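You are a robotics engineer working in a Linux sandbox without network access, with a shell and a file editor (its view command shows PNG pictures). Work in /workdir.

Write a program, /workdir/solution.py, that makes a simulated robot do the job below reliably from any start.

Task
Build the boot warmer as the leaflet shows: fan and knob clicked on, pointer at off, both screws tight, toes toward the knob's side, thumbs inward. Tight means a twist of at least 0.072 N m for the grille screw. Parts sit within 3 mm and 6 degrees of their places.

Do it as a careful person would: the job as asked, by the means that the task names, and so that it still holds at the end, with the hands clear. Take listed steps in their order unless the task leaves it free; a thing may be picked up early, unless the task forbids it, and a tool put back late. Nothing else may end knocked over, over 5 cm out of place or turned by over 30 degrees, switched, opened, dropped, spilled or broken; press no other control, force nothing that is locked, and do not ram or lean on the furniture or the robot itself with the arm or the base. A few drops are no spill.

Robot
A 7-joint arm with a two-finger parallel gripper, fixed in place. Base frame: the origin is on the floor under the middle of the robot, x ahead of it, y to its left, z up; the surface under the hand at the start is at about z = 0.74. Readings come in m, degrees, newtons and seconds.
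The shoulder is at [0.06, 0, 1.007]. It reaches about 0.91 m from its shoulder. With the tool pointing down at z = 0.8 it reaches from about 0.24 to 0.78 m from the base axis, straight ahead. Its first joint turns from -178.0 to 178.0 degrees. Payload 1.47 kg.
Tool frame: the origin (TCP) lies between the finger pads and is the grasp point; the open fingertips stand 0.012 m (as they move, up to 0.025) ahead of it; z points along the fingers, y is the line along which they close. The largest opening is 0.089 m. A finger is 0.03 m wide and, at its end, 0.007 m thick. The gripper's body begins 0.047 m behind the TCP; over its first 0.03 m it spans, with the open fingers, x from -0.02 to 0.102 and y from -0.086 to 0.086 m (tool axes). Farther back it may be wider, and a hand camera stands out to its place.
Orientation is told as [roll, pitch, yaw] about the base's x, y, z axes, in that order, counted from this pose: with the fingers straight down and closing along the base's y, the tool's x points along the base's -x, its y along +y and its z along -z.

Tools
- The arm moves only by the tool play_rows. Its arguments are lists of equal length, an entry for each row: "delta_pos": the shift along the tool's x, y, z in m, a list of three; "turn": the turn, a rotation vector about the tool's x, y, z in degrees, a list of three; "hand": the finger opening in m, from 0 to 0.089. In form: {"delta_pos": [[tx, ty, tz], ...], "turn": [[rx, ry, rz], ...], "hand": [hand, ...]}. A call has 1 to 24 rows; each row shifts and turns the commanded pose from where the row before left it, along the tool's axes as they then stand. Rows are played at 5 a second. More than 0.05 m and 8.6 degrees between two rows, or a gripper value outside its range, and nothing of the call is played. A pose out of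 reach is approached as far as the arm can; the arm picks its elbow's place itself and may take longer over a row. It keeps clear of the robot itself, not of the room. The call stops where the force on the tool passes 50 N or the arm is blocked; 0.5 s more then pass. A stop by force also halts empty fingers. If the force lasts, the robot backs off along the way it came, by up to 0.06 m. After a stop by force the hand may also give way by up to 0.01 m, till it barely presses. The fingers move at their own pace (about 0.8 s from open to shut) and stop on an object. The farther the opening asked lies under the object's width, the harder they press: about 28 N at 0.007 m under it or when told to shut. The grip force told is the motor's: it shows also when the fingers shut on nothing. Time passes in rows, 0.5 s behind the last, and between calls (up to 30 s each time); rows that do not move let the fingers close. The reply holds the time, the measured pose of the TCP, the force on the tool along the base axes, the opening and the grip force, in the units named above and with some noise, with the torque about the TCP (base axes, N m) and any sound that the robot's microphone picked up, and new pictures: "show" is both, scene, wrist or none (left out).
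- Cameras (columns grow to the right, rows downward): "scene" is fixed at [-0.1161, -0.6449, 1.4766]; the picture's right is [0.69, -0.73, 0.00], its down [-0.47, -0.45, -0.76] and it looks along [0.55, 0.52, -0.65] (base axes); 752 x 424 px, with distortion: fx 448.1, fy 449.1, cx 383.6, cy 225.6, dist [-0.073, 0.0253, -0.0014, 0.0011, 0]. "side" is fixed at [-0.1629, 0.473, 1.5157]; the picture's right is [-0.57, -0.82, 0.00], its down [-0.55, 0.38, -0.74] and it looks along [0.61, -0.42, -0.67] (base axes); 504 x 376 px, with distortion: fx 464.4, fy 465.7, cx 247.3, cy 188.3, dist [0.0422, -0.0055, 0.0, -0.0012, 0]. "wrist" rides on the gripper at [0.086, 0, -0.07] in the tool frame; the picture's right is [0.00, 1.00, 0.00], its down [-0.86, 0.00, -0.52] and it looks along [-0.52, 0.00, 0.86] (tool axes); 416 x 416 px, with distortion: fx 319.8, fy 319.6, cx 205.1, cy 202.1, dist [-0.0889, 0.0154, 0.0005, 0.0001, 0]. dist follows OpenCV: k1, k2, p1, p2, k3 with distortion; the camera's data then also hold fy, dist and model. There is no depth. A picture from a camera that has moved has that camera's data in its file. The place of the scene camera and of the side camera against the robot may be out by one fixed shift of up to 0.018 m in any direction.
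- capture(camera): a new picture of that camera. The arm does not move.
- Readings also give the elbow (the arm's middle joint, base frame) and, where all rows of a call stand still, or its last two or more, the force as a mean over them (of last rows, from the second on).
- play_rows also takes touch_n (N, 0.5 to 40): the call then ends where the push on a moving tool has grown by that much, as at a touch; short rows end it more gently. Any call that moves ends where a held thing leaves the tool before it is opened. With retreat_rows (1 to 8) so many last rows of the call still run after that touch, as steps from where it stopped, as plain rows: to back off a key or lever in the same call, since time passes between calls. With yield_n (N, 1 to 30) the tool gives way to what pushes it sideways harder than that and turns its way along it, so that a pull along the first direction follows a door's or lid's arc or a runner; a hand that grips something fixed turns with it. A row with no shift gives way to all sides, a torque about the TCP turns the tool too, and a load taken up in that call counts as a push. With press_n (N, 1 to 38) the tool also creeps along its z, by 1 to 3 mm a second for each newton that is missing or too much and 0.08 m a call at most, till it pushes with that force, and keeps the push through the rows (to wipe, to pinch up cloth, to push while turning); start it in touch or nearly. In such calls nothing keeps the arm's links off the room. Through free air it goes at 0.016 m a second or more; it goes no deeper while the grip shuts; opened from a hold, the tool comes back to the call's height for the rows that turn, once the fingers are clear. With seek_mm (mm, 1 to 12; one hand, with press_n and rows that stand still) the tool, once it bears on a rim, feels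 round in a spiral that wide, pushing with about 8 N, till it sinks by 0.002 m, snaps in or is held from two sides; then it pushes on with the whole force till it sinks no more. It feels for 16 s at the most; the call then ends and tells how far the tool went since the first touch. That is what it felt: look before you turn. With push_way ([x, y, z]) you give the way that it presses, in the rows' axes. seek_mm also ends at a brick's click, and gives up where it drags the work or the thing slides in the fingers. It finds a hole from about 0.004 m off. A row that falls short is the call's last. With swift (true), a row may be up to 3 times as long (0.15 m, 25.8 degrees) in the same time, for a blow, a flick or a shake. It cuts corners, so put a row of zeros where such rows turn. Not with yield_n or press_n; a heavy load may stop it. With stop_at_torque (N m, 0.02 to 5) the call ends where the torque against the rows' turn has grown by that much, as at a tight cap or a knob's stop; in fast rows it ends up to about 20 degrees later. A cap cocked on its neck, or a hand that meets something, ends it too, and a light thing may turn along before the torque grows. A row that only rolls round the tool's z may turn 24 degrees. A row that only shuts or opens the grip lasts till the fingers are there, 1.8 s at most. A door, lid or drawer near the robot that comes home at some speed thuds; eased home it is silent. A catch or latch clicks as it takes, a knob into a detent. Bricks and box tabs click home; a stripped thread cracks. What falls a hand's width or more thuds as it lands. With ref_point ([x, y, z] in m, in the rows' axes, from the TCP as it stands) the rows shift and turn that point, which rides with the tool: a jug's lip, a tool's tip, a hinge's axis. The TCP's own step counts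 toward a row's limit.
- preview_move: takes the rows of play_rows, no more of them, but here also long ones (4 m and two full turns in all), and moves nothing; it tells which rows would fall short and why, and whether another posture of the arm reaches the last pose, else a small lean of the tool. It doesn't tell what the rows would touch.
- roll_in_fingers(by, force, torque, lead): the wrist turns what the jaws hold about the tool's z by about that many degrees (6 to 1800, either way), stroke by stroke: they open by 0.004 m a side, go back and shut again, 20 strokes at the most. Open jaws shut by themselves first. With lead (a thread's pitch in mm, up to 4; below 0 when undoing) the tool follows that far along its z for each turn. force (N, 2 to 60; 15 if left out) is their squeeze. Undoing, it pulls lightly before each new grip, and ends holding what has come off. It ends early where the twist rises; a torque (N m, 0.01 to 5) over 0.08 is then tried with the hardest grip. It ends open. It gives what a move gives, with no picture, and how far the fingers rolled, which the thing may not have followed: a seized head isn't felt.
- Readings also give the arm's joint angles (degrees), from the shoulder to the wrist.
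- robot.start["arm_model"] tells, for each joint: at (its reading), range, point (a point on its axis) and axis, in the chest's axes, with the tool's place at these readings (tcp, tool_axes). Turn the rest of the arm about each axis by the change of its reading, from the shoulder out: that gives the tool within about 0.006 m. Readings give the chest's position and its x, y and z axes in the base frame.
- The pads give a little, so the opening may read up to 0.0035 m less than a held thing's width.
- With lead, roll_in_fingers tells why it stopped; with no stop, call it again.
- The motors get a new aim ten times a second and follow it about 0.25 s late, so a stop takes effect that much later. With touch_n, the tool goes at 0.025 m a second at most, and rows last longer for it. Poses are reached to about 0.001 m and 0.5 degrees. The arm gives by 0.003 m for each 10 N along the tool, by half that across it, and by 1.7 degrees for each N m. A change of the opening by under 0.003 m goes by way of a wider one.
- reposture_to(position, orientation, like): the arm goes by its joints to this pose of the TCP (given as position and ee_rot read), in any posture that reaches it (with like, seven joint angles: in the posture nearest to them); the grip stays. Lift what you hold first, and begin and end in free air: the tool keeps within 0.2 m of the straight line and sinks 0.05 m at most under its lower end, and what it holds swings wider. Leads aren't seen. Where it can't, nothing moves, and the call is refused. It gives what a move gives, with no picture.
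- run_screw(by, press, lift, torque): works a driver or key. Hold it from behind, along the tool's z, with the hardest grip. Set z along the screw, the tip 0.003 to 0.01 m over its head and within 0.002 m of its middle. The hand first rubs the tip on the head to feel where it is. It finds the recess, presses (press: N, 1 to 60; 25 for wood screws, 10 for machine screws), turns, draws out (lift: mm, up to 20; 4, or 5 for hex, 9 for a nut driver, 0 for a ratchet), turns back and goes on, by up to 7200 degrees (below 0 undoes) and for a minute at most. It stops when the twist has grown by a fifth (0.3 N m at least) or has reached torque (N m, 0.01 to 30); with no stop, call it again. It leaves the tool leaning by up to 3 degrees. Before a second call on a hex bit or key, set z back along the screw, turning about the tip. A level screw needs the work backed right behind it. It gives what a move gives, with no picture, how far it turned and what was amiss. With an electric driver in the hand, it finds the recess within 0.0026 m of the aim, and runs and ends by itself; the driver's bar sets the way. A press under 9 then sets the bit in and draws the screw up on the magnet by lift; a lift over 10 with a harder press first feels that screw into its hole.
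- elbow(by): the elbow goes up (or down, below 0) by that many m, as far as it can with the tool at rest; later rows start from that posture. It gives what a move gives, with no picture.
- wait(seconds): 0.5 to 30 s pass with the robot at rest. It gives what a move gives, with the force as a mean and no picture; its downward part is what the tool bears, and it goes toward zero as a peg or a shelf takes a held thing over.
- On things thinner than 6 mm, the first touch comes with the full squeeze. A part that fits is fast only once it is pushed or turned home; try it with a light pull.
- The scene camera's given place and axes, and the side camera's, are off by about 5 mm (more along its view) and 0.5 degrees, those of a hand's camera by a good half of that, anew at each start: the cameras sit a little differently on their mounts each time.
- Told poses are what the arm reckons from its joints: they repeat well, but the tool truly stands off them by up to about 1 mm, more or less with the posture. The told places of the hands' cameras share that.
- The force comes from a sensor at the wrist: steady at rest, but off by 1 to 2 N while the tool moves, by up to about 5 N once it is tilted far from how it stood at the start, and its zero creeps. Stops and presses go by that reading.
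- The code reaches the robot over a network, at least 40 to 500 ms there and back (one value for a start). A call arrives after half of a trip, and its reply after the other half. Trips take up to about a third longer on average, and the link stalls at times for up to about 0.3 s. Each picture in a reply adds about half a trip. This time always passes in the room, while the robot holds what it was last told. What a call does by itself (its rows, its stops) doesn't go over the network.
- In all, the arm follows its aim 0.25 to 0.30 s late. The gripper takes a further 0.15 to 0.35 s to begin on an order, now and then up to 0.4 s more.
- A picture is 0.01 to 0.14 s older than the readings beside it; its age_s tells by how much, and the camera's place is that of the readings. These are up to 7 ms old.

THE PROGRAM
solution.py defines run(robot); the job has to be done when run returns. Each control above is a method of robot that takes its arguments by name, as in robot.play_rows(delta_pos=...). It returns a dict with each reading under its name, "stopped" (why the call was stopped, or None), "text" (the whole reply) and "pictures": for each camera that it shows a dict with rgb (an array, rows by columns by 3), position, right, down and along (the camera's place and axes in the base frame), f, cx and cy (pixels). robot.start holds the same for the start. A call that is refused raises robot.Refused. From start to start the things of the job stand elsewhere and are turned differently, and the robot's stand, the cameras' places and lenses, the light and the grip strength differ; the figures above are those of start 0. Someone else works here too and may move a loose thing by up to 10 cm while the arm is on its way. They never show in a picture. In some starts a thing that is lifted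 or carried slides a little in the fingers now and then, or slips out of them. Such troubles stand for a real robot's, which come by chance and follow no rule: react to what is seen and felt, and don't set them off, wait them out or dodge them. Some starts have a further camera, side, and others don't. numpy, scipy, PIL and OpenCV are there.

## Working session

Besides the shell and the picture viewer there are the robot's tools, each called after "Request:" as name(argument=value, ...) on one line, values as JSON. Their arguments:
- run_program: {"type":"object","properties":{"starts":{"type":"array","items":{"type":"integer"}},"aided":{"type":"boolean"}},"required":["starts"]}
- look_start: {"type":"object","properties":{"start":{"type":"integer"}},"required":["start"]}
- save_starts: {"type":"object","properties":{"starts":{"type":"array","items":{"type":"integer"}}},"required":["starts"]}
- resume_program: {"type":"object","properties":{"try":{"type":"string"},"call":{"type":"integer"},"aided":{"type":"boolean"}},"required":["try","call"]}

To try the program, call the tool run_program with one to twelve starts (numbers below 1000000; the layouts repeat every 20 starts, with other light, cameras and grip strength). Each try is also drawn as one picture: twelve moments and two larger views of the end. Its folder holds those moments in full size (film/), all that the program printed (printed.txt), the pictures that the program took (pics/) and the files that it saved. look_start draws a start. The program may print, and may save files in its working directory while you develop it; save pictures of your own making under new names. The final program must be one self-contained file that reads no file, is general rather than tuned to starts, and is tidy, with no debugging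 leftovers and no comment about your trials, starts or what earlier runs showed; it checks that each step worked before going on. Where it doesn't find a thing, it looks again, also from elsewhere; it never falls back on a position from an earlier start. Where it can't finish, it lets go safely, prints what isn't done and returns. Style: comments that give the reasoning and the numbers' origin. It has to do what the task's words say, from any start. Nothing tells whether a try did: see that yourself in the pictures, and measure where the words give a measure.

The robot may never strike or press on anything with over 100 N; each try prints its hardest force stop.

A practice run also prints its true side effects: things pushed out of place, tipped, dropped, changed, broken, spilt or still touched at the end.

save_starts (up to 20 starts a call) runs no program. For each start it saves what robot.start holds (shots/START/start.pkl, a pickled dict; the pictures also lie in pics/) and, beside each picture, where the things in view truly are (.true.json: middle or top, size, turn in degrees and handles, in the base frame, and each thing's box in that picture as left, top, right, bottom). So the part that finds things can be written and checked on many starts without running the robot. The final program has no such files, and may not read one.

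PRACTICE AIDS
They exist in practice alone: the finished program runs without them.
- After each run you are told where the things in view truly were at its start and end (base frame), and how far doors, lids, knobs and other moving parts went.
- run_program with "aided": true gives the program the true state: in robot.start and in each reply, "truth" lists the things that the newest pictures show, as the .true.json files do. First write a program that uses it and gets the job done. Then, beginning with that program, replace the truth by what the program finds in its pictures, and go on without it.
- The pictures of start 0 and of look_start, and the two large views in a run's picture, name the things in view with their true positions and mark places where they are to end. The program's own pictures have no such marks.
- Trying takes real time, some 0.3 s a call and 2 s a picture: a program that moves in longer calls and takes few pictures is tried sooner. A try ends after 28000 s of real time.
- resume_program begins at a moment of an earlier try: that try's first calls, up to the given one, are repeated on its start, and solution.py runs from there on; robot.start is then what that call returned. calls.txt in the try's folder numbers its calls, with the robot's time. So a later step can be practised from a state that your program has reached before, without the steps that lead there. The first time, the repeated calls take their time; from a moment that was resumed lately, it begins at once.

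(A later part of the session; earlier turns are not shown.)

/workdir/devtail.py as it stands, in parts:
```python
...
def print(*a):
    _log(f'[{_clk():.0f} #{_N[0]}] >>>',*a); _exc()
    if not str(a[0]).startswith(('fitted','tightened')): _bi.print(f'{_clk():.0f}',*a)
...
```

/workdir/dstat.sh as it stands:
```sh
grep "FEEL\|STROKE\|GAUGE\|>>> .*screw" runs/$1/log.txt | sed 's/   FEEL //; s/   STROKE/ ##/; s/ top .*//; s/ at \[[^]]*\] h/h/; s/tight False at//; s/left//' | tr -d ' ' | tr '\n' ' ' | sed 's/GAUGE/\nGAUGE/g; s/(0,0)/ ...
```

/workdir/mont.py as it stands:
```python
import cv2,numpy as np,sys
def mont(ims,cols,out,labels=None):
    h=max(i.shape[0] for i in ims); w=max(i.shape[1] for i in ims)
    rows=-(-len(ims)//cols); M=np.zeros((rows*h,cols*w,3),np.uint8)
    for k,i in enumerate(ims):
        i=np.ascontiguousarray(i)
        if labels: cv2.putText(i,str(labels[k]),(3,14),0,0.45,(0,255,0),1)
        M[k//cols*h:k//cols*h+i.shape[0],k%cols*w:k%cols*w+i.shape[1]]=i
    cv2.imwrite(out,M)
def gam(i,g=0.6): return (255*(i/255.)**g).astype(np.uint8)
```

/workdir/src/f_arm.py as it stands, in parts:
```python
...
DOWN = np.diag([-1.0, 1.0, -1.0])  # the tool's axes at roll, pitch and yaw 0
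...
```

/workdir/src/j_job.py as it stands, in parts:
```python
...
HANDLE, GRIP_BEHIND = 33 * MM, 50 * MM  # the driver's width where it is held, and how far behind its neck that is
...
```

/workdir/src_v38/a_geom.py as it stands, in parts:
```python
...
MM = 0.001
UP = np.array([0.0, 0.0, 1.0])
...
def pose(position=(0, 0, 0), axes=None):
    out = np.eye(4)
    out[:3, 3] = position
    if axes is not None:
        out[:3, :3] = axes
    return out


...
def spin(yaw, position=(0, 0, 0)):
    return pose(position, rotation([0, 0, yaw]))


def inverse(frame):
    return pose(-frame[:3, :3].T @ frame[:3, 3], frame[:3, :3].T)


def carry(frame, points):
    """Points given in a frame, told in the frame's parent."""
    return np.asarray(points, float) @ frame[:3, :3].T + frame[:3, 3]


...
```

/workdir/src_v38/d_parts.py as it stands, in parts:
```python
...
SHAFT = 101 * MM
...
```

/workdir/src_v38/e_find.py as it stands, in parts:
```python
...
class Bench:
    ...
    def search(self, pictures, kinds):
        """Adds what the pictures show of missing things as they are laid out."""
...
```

Request:
run_program(starts=[45,46,47,62])

```text
start 45: the program ran to its end; ended at 1563 s after 861 calls; force stops 0; side effects: none; picture: runs/043_start45/film.png
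truly, at the start (base frame, m): filter pad middle [0.569, -0.297, 0.748], turned 1.0 degrees; fan grille middle [0.461, -0.312, 0.752], turned -96.0 degrees; scent pod middle [0.331, -0.253, 0.758], turned -24.0 degrees; boot tube middle [0.658, 0.135, 0.795], turned -40.0 degrees; drip collar middle [0.452, 0.121, 0.746], turned -102.0 degrees; boot nozzle middle [0.672, -0.101, 0.77], turned -166.0 degrees; glove tube middle [0.545, 0.126, 0.772], turned 55.0 degrees; glove nozzle middle [0.548, -0.639, 0.775], turned -38.0 degrees; scent pod middle [0.342, 0.057, 0.758], turned -60.0 degrees; boot tube middle [0.435, 0.38, 0.795], turned 176.0 degrees; drip collar middle [0.419, 0.247, 0.746], turned 67.0 degrees; boot nozzle middle [0.503, 0.229, 0.77], turned 180.0 degrees; glove tube middle [0.315, 0.154, 0.772], turned 29.0 degrees; glove nozzle middle [0.586, -0.494, 0.775], turned -24.0 degrees; fan wheel middle [0.342, -0.506, 0.752], turned 29.0 degrees; grille screw middle [0.621, -0.382, 0.75], turned -36.0 degrees
truly, at the end (base frame, m): filter pad middle [0.528, -0.101, 0.795], turned -90.0 degrees; fan grille middle [0.527, -0.101, 0.807], turned -90.0 degrees; scent pod middle [0.565, -0.008, 0.782], turned 89.0 degrees; boot tube middle [0.565, -0.008, 0.831], turned -90.0 degrees; drip collar middle [0.565, -0.007, 0.801], turned 90.0 degrees; boot nozzle middle [0.549, -0.193, 0.897], turned -90.0 degrees; glove tube middle [0.474, -0.008, 0.805], turned 90.0 degrees; glove nozzle middle [0.473, -0.187, 0.857], turned 90.0 degrees; scent pod middle [0.565, -0.192, 0.782], turned -90.0 degrees; boot tube middle [0.565, -0.192, 0.831], turned 90.0 degrees; drip collar middle [0.565, -0.192, 0.801], turned -90.0 degrees; boot nozzle middle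 [0.549, -0.008, 0.897], turned -90.0 degrees; glove tube middle [0.474, -0.192, 0.805], turned 90.0 degrees; glove nozzle middle [0.474, -0.014, 0.857], turned -90.0 degrees; fan wheel middle [0.528, -0.1, 0.772], turned 0.0 degrees; grille screw middle [0.484, -0.1, 0.793], turned 37.0 degrees

start 46: the program ran to its end; ended at 1842 s after 1274 calls; force stops 0; side effects: none; picture: runs/043_start46/film.png
truly, at the start (base frame, m): filter pad middle [0.332, -0.613, 0.748], turned -144.0 degrees; fan grille middle [0.562, -0.414, 0.752], turned -105.0 degrees; scent pod middle [0.309, -0.124, 0.758], turned -67.0 degrees; boot tube middle [0.452, 0.275, 0.795], turned -81.0 degrees; drip collar middle [0.312, 0.064, 0.746], turned 30.0 degrees; boot nozzle middle [0.662, -0.09, 0.77], turned 179.0 degrees; glove tube middle [0.531, 0.247, 0.772], turned 94.0 degrees; glove nozzle middle [0.505, -0.548, 0.775], turned -174.0 degrees; scent pod middle [0.292, 0.227, 0.758], turned 109.0 degrees; boot tube middle [0.43, 0.068, 0.795], turned 85.0 degrees; drip collar middle [0.604, 0.107, 0.746], turned 98.0 degrees; boot nozzle middle [0.392, 0.192, 0.77], turned -107.0 degrees; glove tube middle [0.645, -0.004, 0.772], turned 67.0 degrees; glove nozzle middle [0.601, -0.527, 0.775], turned -57.0 degrees; fan wheel middle [0.498, -0.325, 0.752], turned 8.0 degrees; grille screw middle [0.309, -0.318, 0.75], turned -177.0 degrees
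truly, at the end (base frame, m): filter pad middle [0.526, -0.15, 0.795], turned 179.0 degrees; fan grille middle [0.527, -0.15, 0.807], turned -92.0 degrees; scent pod middle [0.56, -0.242, 0.782], turned -91.0 degrees; boot tube middle [0.564, -0.058, 0.831], turned -92.0 degrees; drip collar middle [0.559, -0.242, 0.801], turned -91.0 degrees; boot nozzle middle [0.544, -0.242, 0.897], turned -92.0 degrees; glove tube middle [0.473, -0.057, 0.805], turned -91.0 degrees; glove nozzle middle [0.473, -0.063, 0.857], turned -91.0 degrees; scent pod middle [0.564, -0.058, 0.782], turned 89.0 degrees; boot tube middle [0.56, -0.242, 0.831], turned 89.0 degrees; drip collar middle [0.564, -0.058, 0.801], turned -92.0 degrees; boot nozzle middle [0.549, -0.058, 0.897], turned -92.0 degrees; glove tube middle [0.469, -0.241, 0.805], turned -91.0 degrees; glove nozzle middle [0.469, -0.235, 0.857], turned 88.0 degrees; fan wheel middle [0.526, -0.15, 0.772], turned -1.0 degrees; grille screw middle [0.57, -0.15, 0.793], turned -103.0 degrees
537 setback: a screw did not go down as it was turned
896 setback: the screw's recess was not found

start 47: the program ran to its end; ended at 2362 s after 1229 calls; force stops 0; side effects: none; picture: runs/043_start47/film.png
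truly, at the start (base frame, m): filter pad middle [0.523, 0.096, 0.748], turned -155.0 degrees; fan grille middle [0.605, 0.247, 0.752], turned 116.0 degrees; scent pod middle [0.153, 0.453, 0.758], turned 81.0 degrees; boot tube middle [0.347, 0.631, 0.795], turned 106.0 degrees; drip collar middle [0.222, 0.49, 0.746], turned -27.0 degrees; boot nozzle middle [0.264, 0.348, 0.77], turned 59.0 degrees; glove tube middle [0.084, 0.559, 0.772], turned 43.0 degrees; glove nozzle middle [0.781, -0.044, 0.775], turned 44.0 degrees; scent pod middle [0.125, 0.598, 0.758], turned -68.0 degrees; boot tube middle [0.324, 0.557, 0.795], turned 20.0 degrees; drip collar middle [0.267, 0.769, 0.746], turned -101.0 degrees; boot nozzle middle [0.387, 0.713, 0.77], turned -18.0 degrees; glove tube middle [0.256, 0.628, 0.772], turned -26.0 degrees; glove nozzle middle [0.698, 0.387, 0.775], turned -139.0 degrees; fan wheel middle [0.657, 0.006, 0.752], turned -164.0 degrees; grille screw middle [0.663, 0.163, 0.75], turned -134.0 degrees
truly, at the end (base frame, m): filter pad middle [0.479, 0.41, 0.795], turned 135.0 degrees; fan grille middle [0.48, 0.41, 0.807], turned 135.0 degrees; scent pod middle [0.57, 0.369, 0.782], turned -45.0 degrees; boot tube middle [0.44, 0.5, 0.831], turned -45.0 degrees; drip collar middle [0.44, 0.499, 0.801], turned 135.0 degrees; boot nozzle middle [0.428, 0.488, 0.897], turned -45.0 degrees; glove tube middle [0.375, 0.436, 0.805], turned -45.0 degrees; glove nozzle middle [0.379, 0.432, 0.857], turned -45.0 degrees; scent pod middle [0.44, 0.501, 0.782], turned -45.0 degrees; boot tube middle [0.57, 0.369, 0.831], turned 135.0 degrees; drip collar middle [0.569, 0.369, 0.801], turned 135.0 degrees; boot nozzle middle [0.559, 0.357, 0.897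], turned -45.0 degrees; glove tube middle [0.505, 0.306, 0.805], turned -45.0 degrees; glove nozzle middle [0.501, 0.31, 0.857], turned 135.0 degrees; fan wheel middle [0.48, 0.409, 0.772], turned 134.0 degrees; grille screw middle [0.448, 0.378, 0.793], turned 164.0 degrees
320 setback: the screw slipped out of the fingers
695 setback: the screwdriver slipped out of the fingers
1433 setback: the boot tube slipped out of the fingers
1722 setback: the boot tube slipped out of the fingers
2046 setback: a move fell short (None)

start 62: the program ran to its end; ended at 1413 s after 929 calls; force stops 0; side effects: none; picture: runs/043_start62/film.png
truly, at the start (base frame, m): filter pad middle [0.715, -0.072, 0.748], turned 75.0 degrees; fan grille middle [0.563, 0.199, 0.752], turned -50.0 degrees; scent pod middle [0.049, 0.446, 0.758], turned -93.0 degrees; boot tube middle [0.278, 0.648, 0.795], turned -152.0 degrees; drip collar middle [0.227, 0.57, 0.746], turned 144.0 degrees; boot nozzle middle [0.029, 0.545, 0.77], turned -101.0 degrees; glove tube middle [0.007, 0.642, 0.772], turned 151.0 degrees; glove nozzle middle [0.717, 0.214, 0.775], turned 155.0 degrees; scent pod middle [0.335, 0.539, 0.758], turned 151.0 degrees; boot tube middle [0.361, 0.602, 0.795], turned 67.0 degrees; drip collar middle [0.087, 0.647, 0.746], turned 152.0 degrees; boot nozzle middle [0.123, 0.492, 0.77], turned 110.0 degrees; glove tube middle [0.28, 0.73, 0.772], turned 65.0 degrees; glove nozzle middle [0.637, 0.28, 0.775], turned 175.0 degrees; fan wheel middle [0.402, 0.112, 0.752], turned -57.0 degrees; grille screw middle [0.535, 0.065, 0.75], turned -71.0 degrees
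truly, at the end (base frame, m): filter pad middle [0.444, 0.374, 0.795], turned 45.0 degrees; fan grille middle [0.445, 0.374, 0.807], turned -45.0 degrees; scent pod middle [0.405, 0.464, 0.782], turned 134.0 degrees; boot tube middle [0.535, 0.335, 0.831], turned 135.0 degrees; drip collar middle [0.404, 0.465, 0.801], turned -45.0 degrees; boot nozzle middle [0.393, 0.454, 0.897], turned -46.0 degrees; glove tube middle [0.34, 0.4, 0.805], turned 136.0 degrees; glove nozzle middle [0.343, 0.396, 0.857], turned -44.0 degrees; scent pod middle [0.535, 0.335, 0.782], turned -44.0 degrees; boot tube middle [0.404, 0.465, 0.831], turned -45.0 degrees; drip collar middle [0.534, 0.335, 0.801], turned -45.0 degrees; boot nozzle middle [0.524, 0.323, 0.897], turned -44.0 degrees; glove tube middle [0.47, 0.27, 0.805], turned -45.0 degrees; glove nozzle middle [0.465, 0.274, 0.857], turned 135.0 degrees; fan wheel middle [0.444, 0.374, 0.772], turned -104.0 degrees; grille screw middle [0.413, 0.343, 0.793], turned 165.0 degrees
970 setback: the boot nozzle was not where it had been
```

```bash
cd /workdir; for s in 45 46 47 62; do echo; echo == $s; ./dstat.sh 043_start$s 1100; done; grep -h -B1 "tight True" runs/043*/log.txt | grep -o "F\[.*Tz[-0-9.]*"; grep -hi "crack" runs/043*/log.txt | head -3
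```

```text
== 45
[289#174]>>>fitted:screw [357#219]>>>fitted:screw 
GAUGEG34.5 (0,3.2)h5.3 (0,-3.2)h4.9 h4.2 ##-2.1[0.7,0.4,2.0] h2.9 ##-2.5[0.7,0.2,1.3] h2.3 ##-3.2[0.8,0.4,1.8] h2.1 ##-3.2[0.4,0.2,0.3] h2.7 (1.5,0)h1.6 ##-4.2[0.5,-0.1,-0.5] h1.4 ##-5.0[0.5,-0.2,-0.9] h-1.0 ##-5.4[0.2,0.1,-1.5] h-1.7 ##-6.0[0.6,0.0,-2.1] h-1.0 ##-6.6[0.3,-0.0,-2.7] h-1.5 ##-7.2tightTrueat[0.2,0.5,-2.9] [658#346]>>>tightened:screw 
GAUGEG29.3 (0,3.2)h9.9 (0,-3.2)h10.1 h8.1 ##2.7[0.1,0.7,6.7] h7.5 ##2.2[0.3,0.2,6.7] h8.0 ##2.2[0.3,0.3,5.6] h5.5 ##1.1[0.6,0.4,5.0] h5.9 ##0.5[-0.0,0.4,4.4] h6.0 ##-0.1[-0.2,0.7,4.0] h4.2 ##-0.5[-0.4,0.4,3.4] h4.0 ##-1.1[-0.5,0.5,2.7] h4.6 ##-1.8[-0.1,0.5,2.8] h3.1 ##-1.8tightTrueat[0.1,0.7,2.1] [889#443]>>>tightened:screw 

== 46
[240#174]>>>fitted:screw [280#206]>>>fitted:screw 
GAUGEG27.6 (0,3.2)h12.8 (0,-3.2)h12.8 h10.7 ##5.4[0.2,0.2,9.5] h10.4 ##5.0[0.5,0.3,8.9] h11.1 (1.5,0)h10.2 ##4.4[0.5,0.2,8.3] h9.2 ##3.8[0.2,0.2,7.9] h9.4 ##3.4[0.6,0.3,7.5] h7.5 ##3.0[0.4,0.5,6.8] h8.1 ##2.3[0.4,0.1,6.5] h9.2 (1.5,0)h6.4 ##2.0[0.7,0.1,6.2] h8.3 (1.5,0)h7.3 ##1.7[0.9,0.2,5.1] h7.1 ##0.6[0.6,0.5,5.2] h6.1 ##0.6[-0.7,-0.7,4.9] [537#368]>>>setback:ascrewdidnotgodownasitwasturned 
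GAUGEG28.0 (0,3.2)h6.5 (0,-3.2)h6.5 h8.0 (0,3.2)h7.9 (0,-3.2)h6.8 h7.7 (1.5,0)h6.4 ##0.5[1.6,0.1,3.8] h5.6 ##-0.7[0.5,3.7,3.9] h8.1 (0,3.2)h8.0 (0,-3.2)h4.1 h8.0 (1.5,0)h8.1 (-1.5,0)h5.6 ##0.6[-2.3,-0.6,4.0] h7.9 (1.5,0)h8.1 (0,3.2)h8.0 (0,-3.2)h8.2 (1.5,0)h7.9 (-1.5,0)h6.7 ##0.8[-2.3,-1.1,4.0] h6.5 (1.5,0)h8.1 (0,3.2)h6.8 (0,-3.2)h8.2 (1.5,0)h8.1 (-1.5,0)h5.6 ##0.8[-3.0,-8.9,0.3] h7.1 (0,3.2)h4.1 (0,-3.2)h4.3 h4.4 (1.5,0)h4.3 (-1.5,0)h5.6 (0,3.2)h4.6 (0,-3.2)h4.3 (-1.5,0)h4.3 (0,1.5)h4.5 (0,-1.5)h5.9 (0,3.2)h4.3 (0,-3.2)h4.2 (0,-1.5)h4.2 h4.3 (3,0)h4.4 (-3,0)h7.4 (0,3.2)h4.2 (0,-3.2)h4.2 (-3,0)h5.7 (1.8,1.8)h4.3 (-1.8,-1.8)h4.4 (1.8,-1.8)h4.3 (-1.8,1.8)h4.2 [896#606]>>>setback:thescrew'srecesswasnotfound 
GAUGEG28.5 (0,3.2)h8.0 (0,-3.2)h6.9 h8.1 (1.5,0)h6.9 ##0.6[3.0,5.0,3.9] h8.1 (0,3.2)h7.6 (0,-3.2)h8.0 h8.0 (1.5,0)h7.9 (-1.5,0)h6.8 ##0.6tightTrueat[2.4,-0.1,5.0] [1004#676]>>>tightened:screw 
GAUGEG28.5 (0,3.2)h12.2 (0,-3.2)h12.9 h13.0 (1.5,0)h13.0 (-1.5,0)h13.1 (0,1.5)h13.1 (0,-1.5)h12.9 h13.0 (3,0)h12.2 (-3,0)h11.7 ##5.5[-1.3,2.2,9.6] h12.4 (1.5,0)h12.6 (-1.5,0)h12.4 (0,1.5)h12.6 (0,-1.5)h11.7 ##5.1[-0.3,1.7,9.0] h11.6 (1.5,0)h12.1 (-1.5,0)h9.1 ##4.5[-0.4,1.3,8.4] h11.1 (1.5,0)h11.4 (-1.5,0)h10.2 ##3.9[-0.2,1.3,8.1] h10.4 (1.5,0)h11.2 (-1.5,0)h10.0 ##3.6[-0.2,1.7,7.6] h8.7 ##3.1[0.1,1.6,7.1] h9.9 (1.5,0)h9.6 (-1.5,0)h10.2 (0,1.5)h10.1 (0,-1.5)h7.1 ##2.6[-0.1,1.2,6.5] h6.7 ##2.0[-0.1,1.3,6.0] h7.4 ##1.5[-0.1,1.1,5.6] h6.0 ##1.1tightTrueat[0.0,0.4,5.3] [1300#865]>>>tightened:screw 

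== 47
[294#173]>>>fitted:screw [320#186]>>>setback:thescrewslippedoutofthefingers [676#350]>>>fitted:screw [695#361]>>>setback:thescrewdriverslippedoutofthefingers 
GAUGEG24.2 (0,3.2)h12.6 (0,-3.2)h12.6 h10.8 ##5.2[0.7,-0.3,9.0] h10.1 ##4.5[0.5,-0.2,8.7] h9.6 ##4.2[0.5,0.1,8.3] h8.3 ##3.8[0.4,0.1,7.9] h7.6 ##3.4[-0.3,0.3,7.2] h7.2 ##2.7[0.0,0.3,6.6] h7.6 ##2.1[-0.3,0.3,6.1] h7.3 ##1.6[-0.1,0.3,6.1] h5.6 ##1.6[-0.2,0.4,4.9] h7.2 (1.5,0)h6.7 ##0.4tightTrueat[0.2,1.1,4.6] [994#501]>>>tightened:screw 
GAUGEG23.7 (0,3.2)h13.0 (0,-3.2)h13.0 h13.0 (1.5,0)h13.0 (-1.5,0)h11.8 ##5.6[-0.7,0.8,9.3] h10.3 ##4.8[-0.2,0.8,8.7] h10.4 ##4.2[-0.2,0.3,8.2] h9.6 ##3.7[-0.4,0.9,7.5] h9.2 ##3.0[-0.4,0.9,7.1] h9.2 (1.5,0)h9.9 (-1.5,0)h9.4 (0,1.5)h9.6 (0,-1.5)h8.9 ##2.6[-0.4,0.8,6.4] h9.7 (1.5,0)h8.2 ##1.9[-0.3,1.0,6.2] h8.1 ##1.7[0.2,0.5,5.8] h6.7 ##1.3[-0.5,0.8,4.7] h5.1 ##0.2tightTrueat[0.8,1.1,5.0] [1242#627]>>>tightened:screw 

== 62
[243#180]>>>fitted:screw [282#211]>>>fitted:screw 
GAUGEG27.2 (0,3.2)h12.5 (0,-3.2)h12.7 h10.6 ##5.3[1.2,-0.1,8.9] h11.2 (1.5,0)h9.1 ##4.4[0.9,-0.4,8.5] h10.6 (1.5,0)h10.5 ##4.0[0.8,-0.3,7.9] h8.8 ##3.4[0.5,-0.6,7.6] h7.8 ##3.1[0.8,-0.3,7.1] h7.2 ##2.6[0.7,-0.7,6.5] h7.9 ##2.0[0.7,-0.5,5.9] h7.8 ##1.4[0.7,-0.7,5.6] h6.7 ##1.1[0.5,-0.4,5.0] h6.4 ##0.5tightTrueat[0.5,-0.4,4.8] [505#336]>>>tightened:screw 
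GAUGEG27.0 (0,3.2)h12.6 (0,-3.2)h12.7 h11.2 ##5.3[0.4,0.0,8.9] h10.3 ##4.4[0.5,-0.1,8.7] h10.4 ##4.2[0.8,-0.1,8.1] h9.2 ##3.6[0.8,-0.2,8.0] h9.5 ##3.5[0.8,-0.0,7.5] h9.0 ##3.0[0.9,-0.1,7.2] h7.2 ##2.7[0.8,-0.4,6.3] h6.5 ##1.8[1.0,-0.2,6.0] h5.9 ##1.5[1.0,-0.1,5.3] h7.5 (1.5,0)h5.5 ##0.8tightTrueat[0.8,-0.3,4.6] [687#436]>>>tightened:screw 
F[-0.7, 0.1, 4.0] Tz0.19
F[-1.1, 0.7, 3.5] Tz0.16
F[-0.5, 0.2, 5.0] Tz0.54
F[0.3, -0.3, 4.1] Tz0.18
F[-0.4, -0.8, 4.2] Tz0.19
F[-0.6, -1.3, 4.4] Tz0.14
F[0.0, -0.2, 4.1] Tz0.19
F[-0.2, -0.1, 4.3] Tz0.2
```

View /workdir/runs/043_start47/film.png

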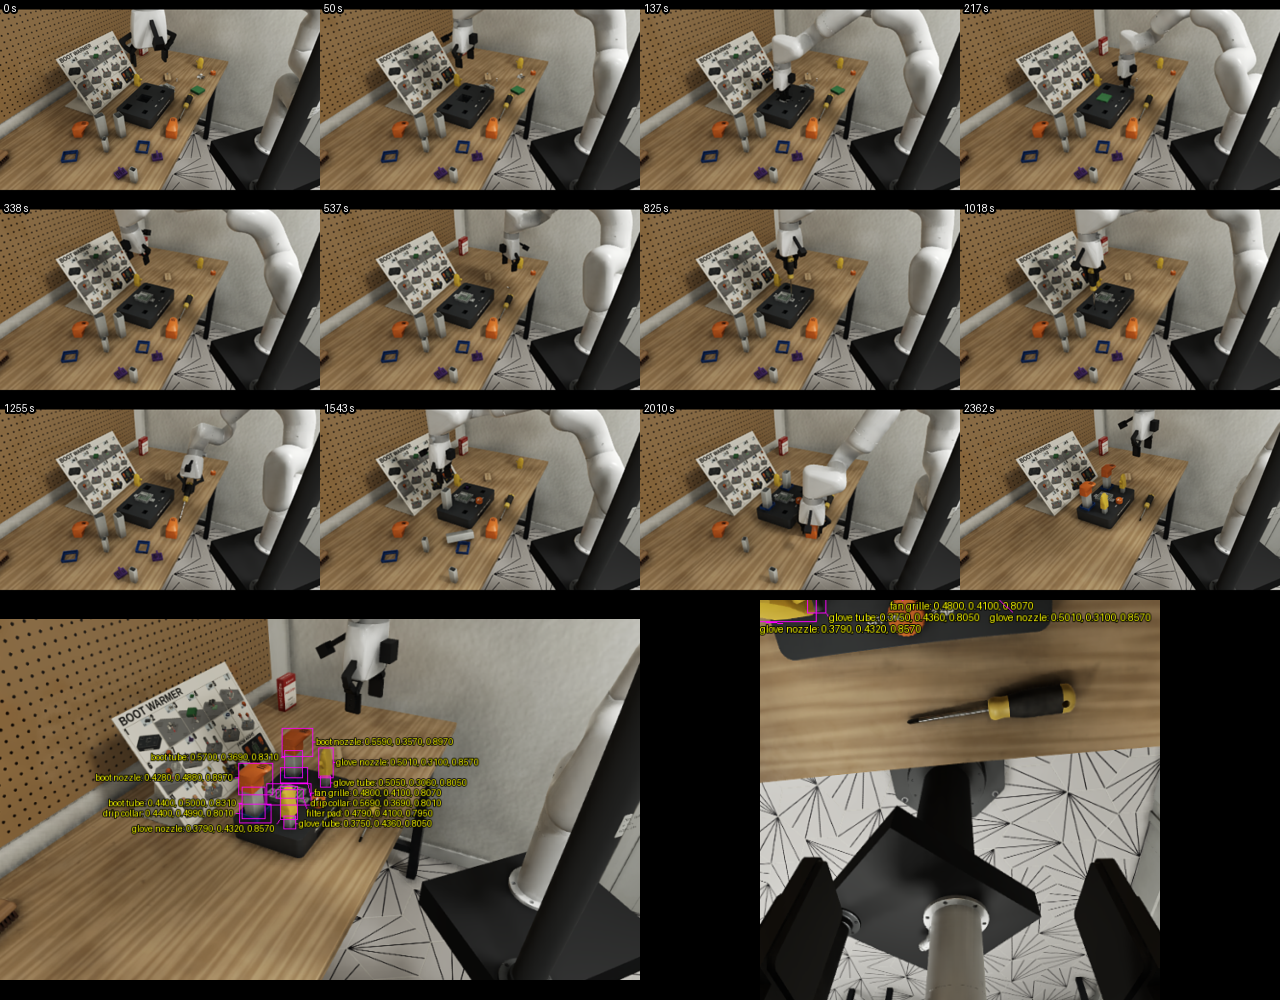

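```bash
cd /workdir && grep -B32 -m1 "did not go down" runs/043_start46/log.txt | grep -v "picture" | cut -c4-135 | tail -30; echo; grep -m1 -B9 "tight True" runs/043_start46/log.txt | cut -c4-150; grep "base 0\.\|base 1\." runs/043_start46/log.txt | sed -n '12,26p' | cut -c1-100
```

```text
   #343 play1  t508 p[0.484, -0.151, 0.9787] [-0.1, -0.3, 31.1] F[-1.5, 0.0, 10.9] Tz0.02 op32.0/27.1 q7 130 
   #344 play1  t509 p[0.4839, -0.1511, 0.9787] [-0.1, -0.3, 28.0] F[3.0, -1.1, -0.6] Tz0.03 op32.0/26.7 q7 133 
   #345 play1  t510 p[0.4833, -0.1504, 0.9788] [-0.3, -0.4, 24.9] F[-0.3, 0.1, 8.8] Tz0.04 op32.0/26.7 q7 136 
STROKE left 0.6 tight False at [0.6, 0.5, 5.2]
   #346 play2  t511 p[0.4832, -0.1502, 0.9841] [-0.3, -0.2, 24.8] F[0.6, -0.6, -0.5] Tz-0.01 op32.0/26.7 q7 136 
   #347 play12  t514 p[0.4839, -0.1505, 0.9845] [0.0, -0.4, -49.8] F[0.5, -0.5, -0.5] Tz-0.01 op32.0/26.9 q7 -148 
   #348 play2  t516 p[0.4851, -0.151, 0.9843] [0.0, 0.0, -49.6] F[0.3, -0.4, 0.0] Tz-0.03 op32.0/26.6 q7 -149 
   #349 play2  t517 p[0.4847, -0.151, 0.9837] [-0.1, 0.0, -49.6] F[0.6, -0.4, -0.4] Tz-0.02 op32.0/27.1 q7 -149 
   #350 play24 T1.2 t519 p[0.4847, -0.1506, 0.9797] [0.0, 0.1, -49.5] F[0.0, 0.0, -0.2] Tz-0.01 op32.0/26.3 q7 -149 ["stopped in row
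FEEL (0, 0) at [0.4, 0.3] h 6.1 top 8.0
   #351 play24  t521 p[0.4846, -0.1501, 0.9787] [-0.1, -0.1, -75.2] F[1.1, -0.2, -0.1] Tz-0.01 op32.0/26.5 q7 -123 ['stopped in row 
   #352 play1  t522 p[0.4849, -0.1502, 0.9787] [-0.2, 0.0, -75.1] F[-0.5, -0.1, 6.8] Tz-0.01 op32.0/26.4 q7 -123 
   #353 play1  t523 p[0.4851, -0.1502, 0.9787] [-0.2, 0.0, -78.0] F[-0.2, -0.6, 6.6] Tz0.04 op32.0/26.6 q7 -120 
   #354 play1  t524 p[0.4853, -0.1501, 0.9786] [-0.3, 0.0, -80.9] F[-0.8, -0.3, 7.1] Tz0.05 op32.0/26.8 q7 -118 
   #355 play1  t525 p[0.4849, -0.1502, 0.9786] [-0.2, 0.0, -83.9] F[3.1, -0.9, -4.0] Tz0.07 op32.0/26.9 q7 -115 
   #356 play1  t526 p[0.4853, -0.1501, 0.9786] [-0.3, 0.0, -87.1] F[0.2, -0.2, 4.4] Tz0.06 op32.0/27.0 q7 -111 
   #357 play1  t527 p[0.4854, -0.1501, 0.9786] [-0.3, 0.0, -89.9] F[0.2, -0.3, 5.9] Tz0.05 op32.0/26.4 q7 -109 
   #358 play1  t528 p[0.4849, -0.15, 0.9786] [-0.2, 0.0, -93.1] F[-1.0, 0.3, 8.0] Tz0.06 op32.0/26.6 q7 -105 
   #359 play1  t528 p[0.485, -0.15, 0.9786] [-0.2, 0.0, -96.3] F[-2.2, 0.6, 13.8] Tz0.02 op32.0/26.7 q7 -102 
   #360 play1  t529 p[0.4851, -0.15, 0.9786] [-0.3, 0.0, -98.9] F[-0.9, 0.0, 8.1] Tz0.06 op32.0/26.8 q7 -100 
   #361 play1  t530 p[0.4852, -0.15, 0.9786] [-0.3, 0.0, -101.8] F[-0.7, -0.2, 8.7] Tz0.07 op32.0/26.6 q7 -97 
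   #362 play1  t531 p[0.4853, -0.1499, 0.9786] [-0.4, 0.0, -104.9] F[-0.5, -0.2, 8.2] Tz0.05 op32.0/26.7 q7 -94 
   #363 play1  t532 p[0.4853, -0.1499, 0.9786] [-0.4, 0.0, -108.0] F[2.7, -1.0, -5.8] Tz0.09 op32.0/26.4 q7 -91 
   #364 play1  t533 p[0.4848, -0.1499, 0.9786] [-0.2, 0.0, -111.1] F[1.4, 0.4, 8.7] Tz0.07 op32.0/26.7 q7 -88 
   #365 play1  t534 p[0.4852, -0.1499, 0.9785] [-0.3, 0.0, -113.9] F[-1.9, 0.1, 15.7] Tz0.1 op32.0/27.2 q7 -85 
   #366 play1  t535 p[0.485, -0.1498, 0.9786] [-0.3, 0.0, -116.9] F[0.8, -0.6, 7.7] Tz0.07 op32.0/26.7 q7 -82 
   #367 play1  t536 p[0.485, -0.1502, 0.9785] [-0.5, 0.0, -120.0] F[1.2, 0.3, 9.7] Tz0.06 op32.0/26.2 q7 -79 
STROKE left 0.6 tight False at [-0.7, -0.7, 4.9]
   #368 play2  t537 p[0.4846, -0.1501, 0.984] [-0.3, -0.1, -120.1] F[0.5, -0.4, -0.4] Tz-0.02 op32.0/26.5 q7 -78 
7 #368] >>> setback: a screw did not go down as it was turned

   #668 play2  t993 p[0.4864, -0.1517, 0.984] [0.0, -0.1, -49.2] F[0.4, -0.4, -0.2] Tz-0.01 op32.0/27.2 q7 -150 
   #669 play24 T1.2 t995 p[0.487, -0.1518, 0.9813] [0.0, -0.1, -49.2] F[0.6, -0.8, -0.1] Tz0.01 op32.0/26.7 q7 -150 ["stopped in row 10: the force 
FEEL (-1.5, 0) at [-2.1, 0.2] h 6.8 top 8.0
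   #670 play6 T3 t997 p[0.4871, -0.1517, 0.9803] [-0.2, -0.3, -49.2] F[0.7, -1.4, 0.9] Tz0.0 op32.0/27.1 q7 -149 ["stopped in row 5: the force on t
   #671 play2  t998 p[0.4862, -0.1508, 0.9806] [-0.1, -0.6, -49.7] F[1.6, -2.6, 2.8] Tz0.0 op32.0/27.0 q7 -149 
   #672 play24  t1001 p[0.485, -0.151, 0.9795] [-0.6, -0.3, -98.4] F[0.4, 0.4, 1.5] Tz0.02 op32.0/27.1 q7 -100 ['stopped in row 10: the torque grew
   #673 play1  t1002 p[0.4852, -0.1508, 0.9795] [-0.7, -0.4, -98.4] F[0.0, 0.6, 4.6] Tz0.0 op32.0/26.8 q7 -100 
   #674 play1  t1002 p[0.4854, -0.1511, 0.9795] [-0.7, -0.3, -101.4] F[-0.1, -0.2, 4.2] Tz0.03 op32.0/26.0 q7 -97 
   #675 play1  t1003 p[0.4852, -0.1507, 0.9795] [-0.6, -0.4, -103.8] F[-0.5, 0.2, 5.0] Tz0.54 op32.0/26.6 q7 -95 
STROKE left 0.6 tight True at [2.4, -0.1, 5.0]
   base 1.00 d[-0.1, 0.1, 0.0] r[0.0, 0.0, 0.1] (513.0,-150.1,795.0;-90.0)
   base 1.00 d[0.0, 0.3, 0.0] r[0.0, 0.0, -0.0] (513.4,-150.1,795.0;-90.1)
   base 1.00 d[0.0, -0.4, 0.0] r[0.0, 0.0, 0.0] (513.0,-150.2,795.0;-90.0)
   base 1.00 d[-0.1, -0.2, 0.0] r[0.0, 0.0, 0.1] (512.8,-150.1,795.0;-90.0)
   base 1.00 d[0.2, 0.1, 0.0] r[0.0, 0.0, -0.1] (513.0,-150.2,795.0;-90.0)
   base 1.00 d[-1.0, 0.6, 0.0] r[0.0, 0.0, -0.1] (513.6,-149.3,795.0;-90.1)
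   base 1.00 d[0.9, -0.2, 0.0] r[0.0, 0.0, 0.1] (513.3,-150.1,795.0;-90.1)
   base 1.00 d[-0.4, -1.4, 0.0] r[0.0, 0.0, -0.6] (511.9,-149.8,795.0;-90.7)
   base 1.00 d[-0.2, -0.0, 0.0] r[0.0, 0.0, 0.0] (511.9,-149.6,795.0;-90.7)
   base 1.00 d[0.2, -0.1, 0.0] r[0.0, 0.0, -0.1] (511.8,-149.8,795.0;-90.8)
   base 1.00 d[-0.4, 0.4, 0.0] r[0.0, 0.0, 0.1] (512.2,-149.4,795.0;-90.7)
   base 1.00 d[0.2, -1.8, 0.0] r[0.0, 0.0, -0.7] (510.4,-149.6,795.0;-91.4)
   base 1.00 d[-0.5, -0.2, 0.0] r[0.0, 0.0, 0.0] (510.2,-149.0,795.0;-91.4)
   base 1.00 d[0.5, 0.2, 0.0] r[0.0, 0.0, 0.0] (510.4,-149.5,795.0;-91.4)
   base 1.00 d[0.1, -0.2, 0.0] r[0.0, 0.0, -0.1] (510.1,-149.6,795.0;-91.4)
```

```bash
cd /workdir && grep -B58 -m1 "did not go down" runs/043_start46/log.txt | grep -v "picture" | cut -c4-135 | head -27; for s in 45 47 62; do grep -B7 "tight True" runs/043_start$s/log.txt | grep -v "^--" | grep "play1 \|torque grew\|stopped in row.*: the tor\|STROKE" | sed 's/ p\[[^]]*\]//; s/op3.*q7/q7/' | cut -c7-90; done
```

```text
   #317 play2  t467 p[0.4832, -0.1504, 0.9852] [0.1, 0.2, -49.7] F[0.4, -0.7, -0.3] Tz-0.01 op32.0/27.6 q7 -149 
   #318 play2  t468 p[0.4833, -0.1492, 0.9842] [0.1, 0.1, -49.7] F[0.4, -0.4, -0.4] Tz-0.02 op32.0/26.7 q7 -149 
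   #319 play24 T1.2 t471 p[0.4839, -0.1496, 0.9809] [0.0, 0.0, -49.2] F[0.7, -1.0, 0.0] Tz-0.02 op32.0/26.8 q7 -149 ["stopped in row
FEEL (1.5, 0) at [1.2, 0.3] h 7.3 top 9.1
   #320 play6 T3 t473 p[0.484, -0.1493, 0.9795] [0.0, -0.2, -49.2] F[0.8, -1.6, 0.8] Tz-0.02 op32.0/26.2 q7 -149 ["stopped in row 6:
   #321 play2  t474 p[0.4846, -0.1504, 0.9798] [0.0, 0.2, -49.2] F[-0.1, -0.3, 3.1] Tz-0.02 op32.0/26.4 q7 -149 
   #322 play15  t478 p[0.4846, -0.1506, 0.9787] [-0.1, 0.1, 40.5] F[0.5, -0.2, 1.4] Tz-0.02 op32.0/27.5 q7 120 
STROKE left 1.7 tight False at [0.9, 0.2, 5.1]
   #323 play2  t479 p[0.4843, -0.1502, 0.986] [0.0, 0.2, 40.6] F[0.4, -0.3, -0.5] Tz-0.02 op32.0/27.0 q7 120 
   #324 play12  t482 p[0.4841, -0.1501, 0.9861] [0.0, -0.3, -49.7] F[0.4, -0.1, -0.4] Tz-0.02 op32.0/27.1 q7 -149 
   #325 play2  t483 p[0.4848, -0.151, 0.9843] [0.2, -0.1, -49.4] F[0.3, -0.3, -0.4] Tz-0.01 op32.0/26.6 q7 -149 
   #326 play2  t484 p[0.4847, -0.1508, 0.9838] [0.2, -0.1, -49.4] F[0.4, -0.4, -0.6] Tz-0.02 op32.0/26.4 q7 -149 
   #327 play24 T1.2 t486 p[0.4843, -0.1506, 0.9807] [0.1, 0.0, -49.4] F[0.3, -0.4, 0.4] Tz-0.02 op32.0/26.9 q7 -149 ["stopped in row
FEEL (0, 0) at [0.3, 0.3] h 7.1 top 8.0
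   #328 play24  t492 p[0.4845, -0.1503, 0.9789] [-0.1, 0.3, 166.4] F[1.0, -0.3, 3.6] Tz-0.01 op32.0/27.3 q7 -5 
   #329 play21  t496 p[0.4835, -0.1504, 0.9787] [-0.4, 0.0, 69.7] F[0.9, -0.5, 1.0] Tz-0.02 op32.0/26.8 q7 91 ['stopped in row 17: t
   #330 play1  t497 p[0.4838, -0.1504, 0.9787] [-0.3, 0.0, 69.8] F[0.0, -0.2, 4.1] Tz-0.01 op32.0/26.8 q7 91 
   #331 play1  t498 p[0.484, -0.1504, 0.9787] [-0.3, 0.0, 67.2] F[-0.4, -0.3, 4.2] Tz0.08 op32.0/27.1 q7 94 
   #332 play1  t498 p[0.4842, -0.1506, 0.9787] [-0.2, 0.0, 63.7] F[-0.7, -0.2, 4.5] Tz0.0 op32.0/26.9 q7 97 
   #333 play1  t499 p[0.4842, -0.1506, 0.9787] [-0.2, 0.1, 61.1] F[-0.4, -0.1, 5.6] Tz0.02 op32.0/26.9 q7 100 
   #334 play1  t500 p[0.484, -0.1509, 0.9787] [-0.2, -0.1, 57.9] F[-1.0, -0.4, 5.5] Tz0.04 op32.0/26.8 q7 103 
   #335 play1  t501 p[0.4843, -0.151, 0.9787] [-0.1, -0.1, 54.7] F[0.1, -0.4, 6.0] Tz0.01 op32.0/27.1 q7 106 
   #336 play1  t502 p[0.4841, -0.1509, 0.9787] [-0.1, -0.1, 51.8] F[0.1, -0.5, 7.8] Tz0.03 op32.0/27.5 q7 109 
   #337 play1  t503 p[0.4841, -0.1509, 0.9787] [-0.1, -0.1, 48.9] F[-0.2, -0.9, 8.7] Tz0.0 op32.0/26.7 q7 112 
   #338 play1  t504 p[0.4842, -0.1509, 0.9787] [-0.1, -0.1, 46.0] F[-0.4, -0.3, 9.3] Tz0.03 op32.0/26.9 q7 115 
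   #339 play1  t505 p[0.4842, -0.1507, 0.9787] [-0.2, -0.1, 43.1] F[-1.4, 0.3, 10.3] Tz0.02 op32.0/27.0 q7 118 
   #340 play1  t506 p[0.4842, -0.1507, 0.9787] [-0.1, -0.1, 39.9] F[-0.2, -0.1, 5.0] Tz0.04 op32.0/27.0 q7 121 
#339 play1  t650 [0.0, -0.1, -130.8] F[-1.4, 0.7, 3.6] Tz0.0 q7 -61 
#340 play1  t651 [0.0, -0.1, -133.5] F[-0.9, 0.8, 3.9] Tz0.02 q7 -58 
#341 play1  t652 [0.2, -0.2, -136.6] F[-1.1, 1.1, 3.8] Tz0.09 q7 -55 
#342 play1  t653 [0.2, -0.2, -139.6] F[-0.5, 0.8, 3.6] Tz0.1 q7 -52 
#343 play1  t654 [0.1, -0.3, -142.5] F[-1.0, 0.8, 3.7] Tz0.14 q7 -49 
#344 play1  t655 [0.0, -0.3, -145.3] F[-0.8, 0.8, 3.8] Tz0.16 q7 -46 
#345 play1  t656 [0.1, -0.2, -148.4] F[-0.7, 0.1, 4.0] Tz0.19 q7 -43 
OKE left -7.2 tight True at [0.2, 0.5, -2.9]
#437 play24  t882 [-0.1, -0.1, -121.0] F[-0.2, 0.0, 0.9] Tz0.01 q7 -70 ['stopped in 
#438 play1  t883 [-0.2, -0.1, -121.0] F[-1.3, 0.7, 3.5] Tz0.0 q7 -70 
#439 play1  t884 [-0.3, -0.1, -123.7] F[-0.8, 0.3, 3.1] Tz0.02 q7 -68 
#440 play1  t885 [-0.2, -0.2, -126.4] F[-1.0, 0.8, 3.0] Tz0.11 q7 -65 
#441 play1  t886 [-0.2, -0.1, -129.6] F[-0.5, 0.6, 2.7] Tz0.13 q7 -62 
#442 play1  t888 [-0.3, -0.1, -132.5] F[-1.1, 0.7, 3.5] Tz0.16 q7 -59 
OKE left -1.8 tight True at [0.1, 0.7, 2.1]
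#494 play1  t986 [0.0, 0.1, -94.6] F[-0.3, -1.1, 4.4] Tz0.0 q7 -37 
#495 play1  t987 [0.0, 0.0, -97.2] F[-0.5, -0.9, 4.3] Tz0.07 q7 -34 
#496 play1  t988 [-0.1, 0.0, -100.3] F[-0.5, -0.8, 4.3] Tz0.06 q7 -32 
#497 play1  t989 [-0.1, -0.1, -103.2] F[-0.6, -0.8, 4.1] Tz0.12 q7 -29 
#498 play1  t990 [-0.1, -0.2, -105.8] F[-0.4, -1.2, 4.2] Tz0.12 q7 -26 
#499 play1  t992 [0.0, -0.1, -109.0] F[-0.4, -1.1, 4.1] Tz0.13 q7 -23 
#500 play1  t993 [0.1, 0.0, -111.8] F[-0.4, -0.8, 4.2] Tz0.19 q7 -20 
OKE left 0.4 tight True at [0.2, 1.1, 4.6]
#621 play24  t1235 [0.0, -0.5, -35.3] F[-0.1, -0.5, 1.7] Tz-0.01 q7 -91 ['stopped in
#622 play1  t1236 [0.0, -0.5, -35.3] F[-0.5, -1.1, 4.3] Tz-0.01 q7 -91 
#623 play1  t1238 [0.0, -0.5, -37.8] F[-0.3, -1.2, 4.3] Tz0.1 q7 -89 
#624 play1  t1239 [0.0, -0.5, -40.8] F[-0.8, -0.9, 4.2] Tz0.09 q7 -86 
#625 play1  t1240 [0.0, -0.5, -43.7] F[-0.8, -1.1, 4.3] Tz0.12 q7 -83 
#626 play1  t1241 [0.0, -0.6, -46.8] F[-0.6, -1.3, 4.4] Tz0.14 q7 -80 
OKE left 0.2 tight True at [0.8, 1.1, 5.0]
#330 play21  t500 [0.0, 0.0, 170.0] F[-0.1, 0.5, 0.9] Tz0.02 q7 55 ['stopped in row 
#331 play1  t501 [0.1, 0.1, 170.0] F[-0.4, -0.1, 4.2] Tz0.01 q7 56 
#332 play1  t502 [0.1, 0.0, 167.1] F[0.0, -0.3, 3.9] Tz0.03 q7 58 
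#333 play1  t503 [0.1, 0.0, 164.4] F[-0.3, -0.5, 3.9] Tz0.15 q7 61 
#334 play1  t504 [0.0, 0.0, 161.4] F[0.2, 0.1, 3.4] Tz0.15 q7 64 
#335 play1  t504 [0.1, 0.0, 158.6] F[0.0, -0.2, 4.1] Tz0.19 q7 67 
OKE left 0.5 tight True at [0.5, -0.4, 4.8]
#429 play1  t681 [-0.2, 0.1, 152.6] F[-0.1, -0.2, 3.7] Tz0.02 q7 74 
#430 play1  t682 [-0.2, 0.1, 150.0] F[0.3, -0.3, 4.2] Tz0.09 q7 76 
#431 play1  t682 [-0.2, 0.0, 146.9] F[-0.1, 0.0, 4.1] Tz0.1 q7 79 
#432 play1  t683 [-0.1, 0.0, 143.8] F[-0.2, -0.1, 4.3] Tz0.12 q7 82 
#433 play1  t684 [-0.1, 0.1, 141.0] F[0.2, 0.0, 4.2] Tz0.15 q7 85 
#434 play1  t685 [0.0, 0.1, 138.3] F[0.0, -0.3, 4.3] Tz0.18 q7 88 
#435 play1  t686 [-0.1, 0.1, 135.2] F[-0.2, -0.1, 4.3] Tz0.2 q7 90 
OKE left 0.8 tight True at [0.8, -0.3, 4.6]
```

```bash
cd /workdir && cat > t21.py <<'E'
from lib import *
import re
for run in sorted(glob.glob('runs/04[23]*')):
    L=open(run+'/log.txt').read().split('\n')
    for i,l in enumerate(L):
        if 'GAUGE' not in l: continue
        k=max(j for j in range(i) if 'driver lean' in L[j]); calls=[x for x in L[:k] if x.startswith('      #')]
        b=[x for x in L[:k] if x.startswith('   base')][-1]; m=re.search(r'\(([-\d.]+),([-\d.]+),([-\d.]+);([-\d.]+)\)',b); B=spin(float(m[4]),np.array([float(m[q]) for q in (1,2,3)])*MM)
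        out=[]
        for c in calls[-3:-1]:
            m=re.search(r' p(\[.*?\]) (\[.*?\]) F(\[.*?\])',c); T=pose(eval(m[1]),Rotation.from_euler('xyz',eval(m[2]),degrees=True).as_matrix()@DOWN)
            t=carry(inverse(B)@T,(0.027+GRIP_BEHIND+SHAFT)*UP)*1e3; out.append(f'{-t[0]:.1f} y{t[1]-51:.1f} F{(T[:3,:3].T@eval(m[3]))[0]:.1f}')
        f=[]
        for x in L[i:]:
            if 'FEEL' in x: f.append(x)
            if 'STROKE' in x: break
        print(run[5:],l.strip(),out,len(f),f[-1][8:42],x[-18:])
E
python3 t21.py
```

```text
042_start42 GAUGE G 27.8 ['110.2 y0.5 F-1.6', '99.2 y0.1 F-0.1'] 3 (0, 0) at [1.0, -0.0] h 7.0 top 8. t [1.7, -0.6, 5.3]
042_start42 GAUGE G 17.8 ['104.8 y1.5 F-2.7', '97.2 y0.9 F-0.2'] 7 (1.5, 0) at [0.8, 0.2] h 7.5 top 8 at [3.2, 2.0, 3.7]
042_start42 GAUGE G 27.4 ['108.6 y-0.9 F-1.7', '98.5 y-1.1 F0.0'] 3 (0, 0) at [-0.3, -0.1] h 9.4 top 1 at [0.4, 0.3, 7.0]
042_start42 GAUGE G 27.1 ['108.2 y0.4 F-1.7', '97.7 y0.2 F-0.0'] 5 (-1.5, 0) at [-2.3, -0.3] h 10.9 t at [0.7, 0.7, 9.2]
042_start42 GAUGE G 26.9 ['106.9 y-0.6 F-1.8', '97.4 y-1.3 F0.1'] 5 (-1.5, 0) at [-2.8, -0.4] h 8.9 to at [1.1, 0.2, 6.9]
043_start45 GAUGE G 34.5 ['109.0 y-1.2 F-1.2', '97.4 y-0.9 F1.1'] 3 (0, 0) at [0.2, -0.1] h 4.2 top 5. at [0.7, 0.4, 2.0]
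043_start45 GAUGE G 29.3 ['109.3 y-0.1 F-1.9', '100.0 y0.2 F0.5'] 3 (0, 0) at [-0.4, 0.5] h 8.1 top 10 at [0.1, 0.7, 6.7]
043_start46 GAUGE G 27.6 ['108.4 y0.0 F-1.5', '96.2 y0.1 F-0.1'] 3 (0, 0) at [-0.5, -0.0] h 10.7 top  at [0.2, 0.2, 9.5]
043_start46 GAUGE G 28.0 ['105.7 y1.4 F-3.3', '98.3 y1.3 F-0.1'] 7 (1.5, 0) at [2.1, -1.7] h 6.4 top  at [1.6, 0.1, 3.8]
043_start46 GAUGE G 28.5 ['105.7 y0.6 F-2.8', '99.2 y1.0 F0.3'] 4 (1.5, 0) at [1.9, -0.8] h 6.9 top  at [3.0, 5.0, 3.9]
043_start46 GAUGE G 28.5 ['106.3 y0.1 F-3.2', '99.4 y0.5 F0.1'] 10 (-3, 0) at [-2.5, 0.1] h 11.7 top  t [-1.3, 2.2, 9.6]
043_start47 GAUGE G 24.2 ['110.1 y2.1 F-1.6', '97.5 y2.2 F-0.6'] 3 (0, 0) at [0.3, 0.9] h 10.8 top 12 t [0.7, -0.3, 9.0]
043_start47 GAUGE G 23.7 ['107.5 y0.1 F-2.1', '98.5 y-0.7 F-0.3'] 5 (-1.5, 0) at [-2.2, -0.2] h 11.8 t t [-0.7, 0.8, 9.3]
043_start62 GAUGE G 27.2 ['109.5 y0.3 F-1.8', '97.3 y0.3 F0.4'] 3 (0, 0) at [0.7, -0.5] h 10.6 top 1 t [1.2, -0.1, 8.9]
043_start62 GAUGE G 27.0 ['108.8 y0.2 F-1.8', '98.5 y-0.1 F-0.0'] 3 (0, 0) at [-0.1, 0.2] h 11.2 top 1 at [0.4, 0.0, 8.9]
```

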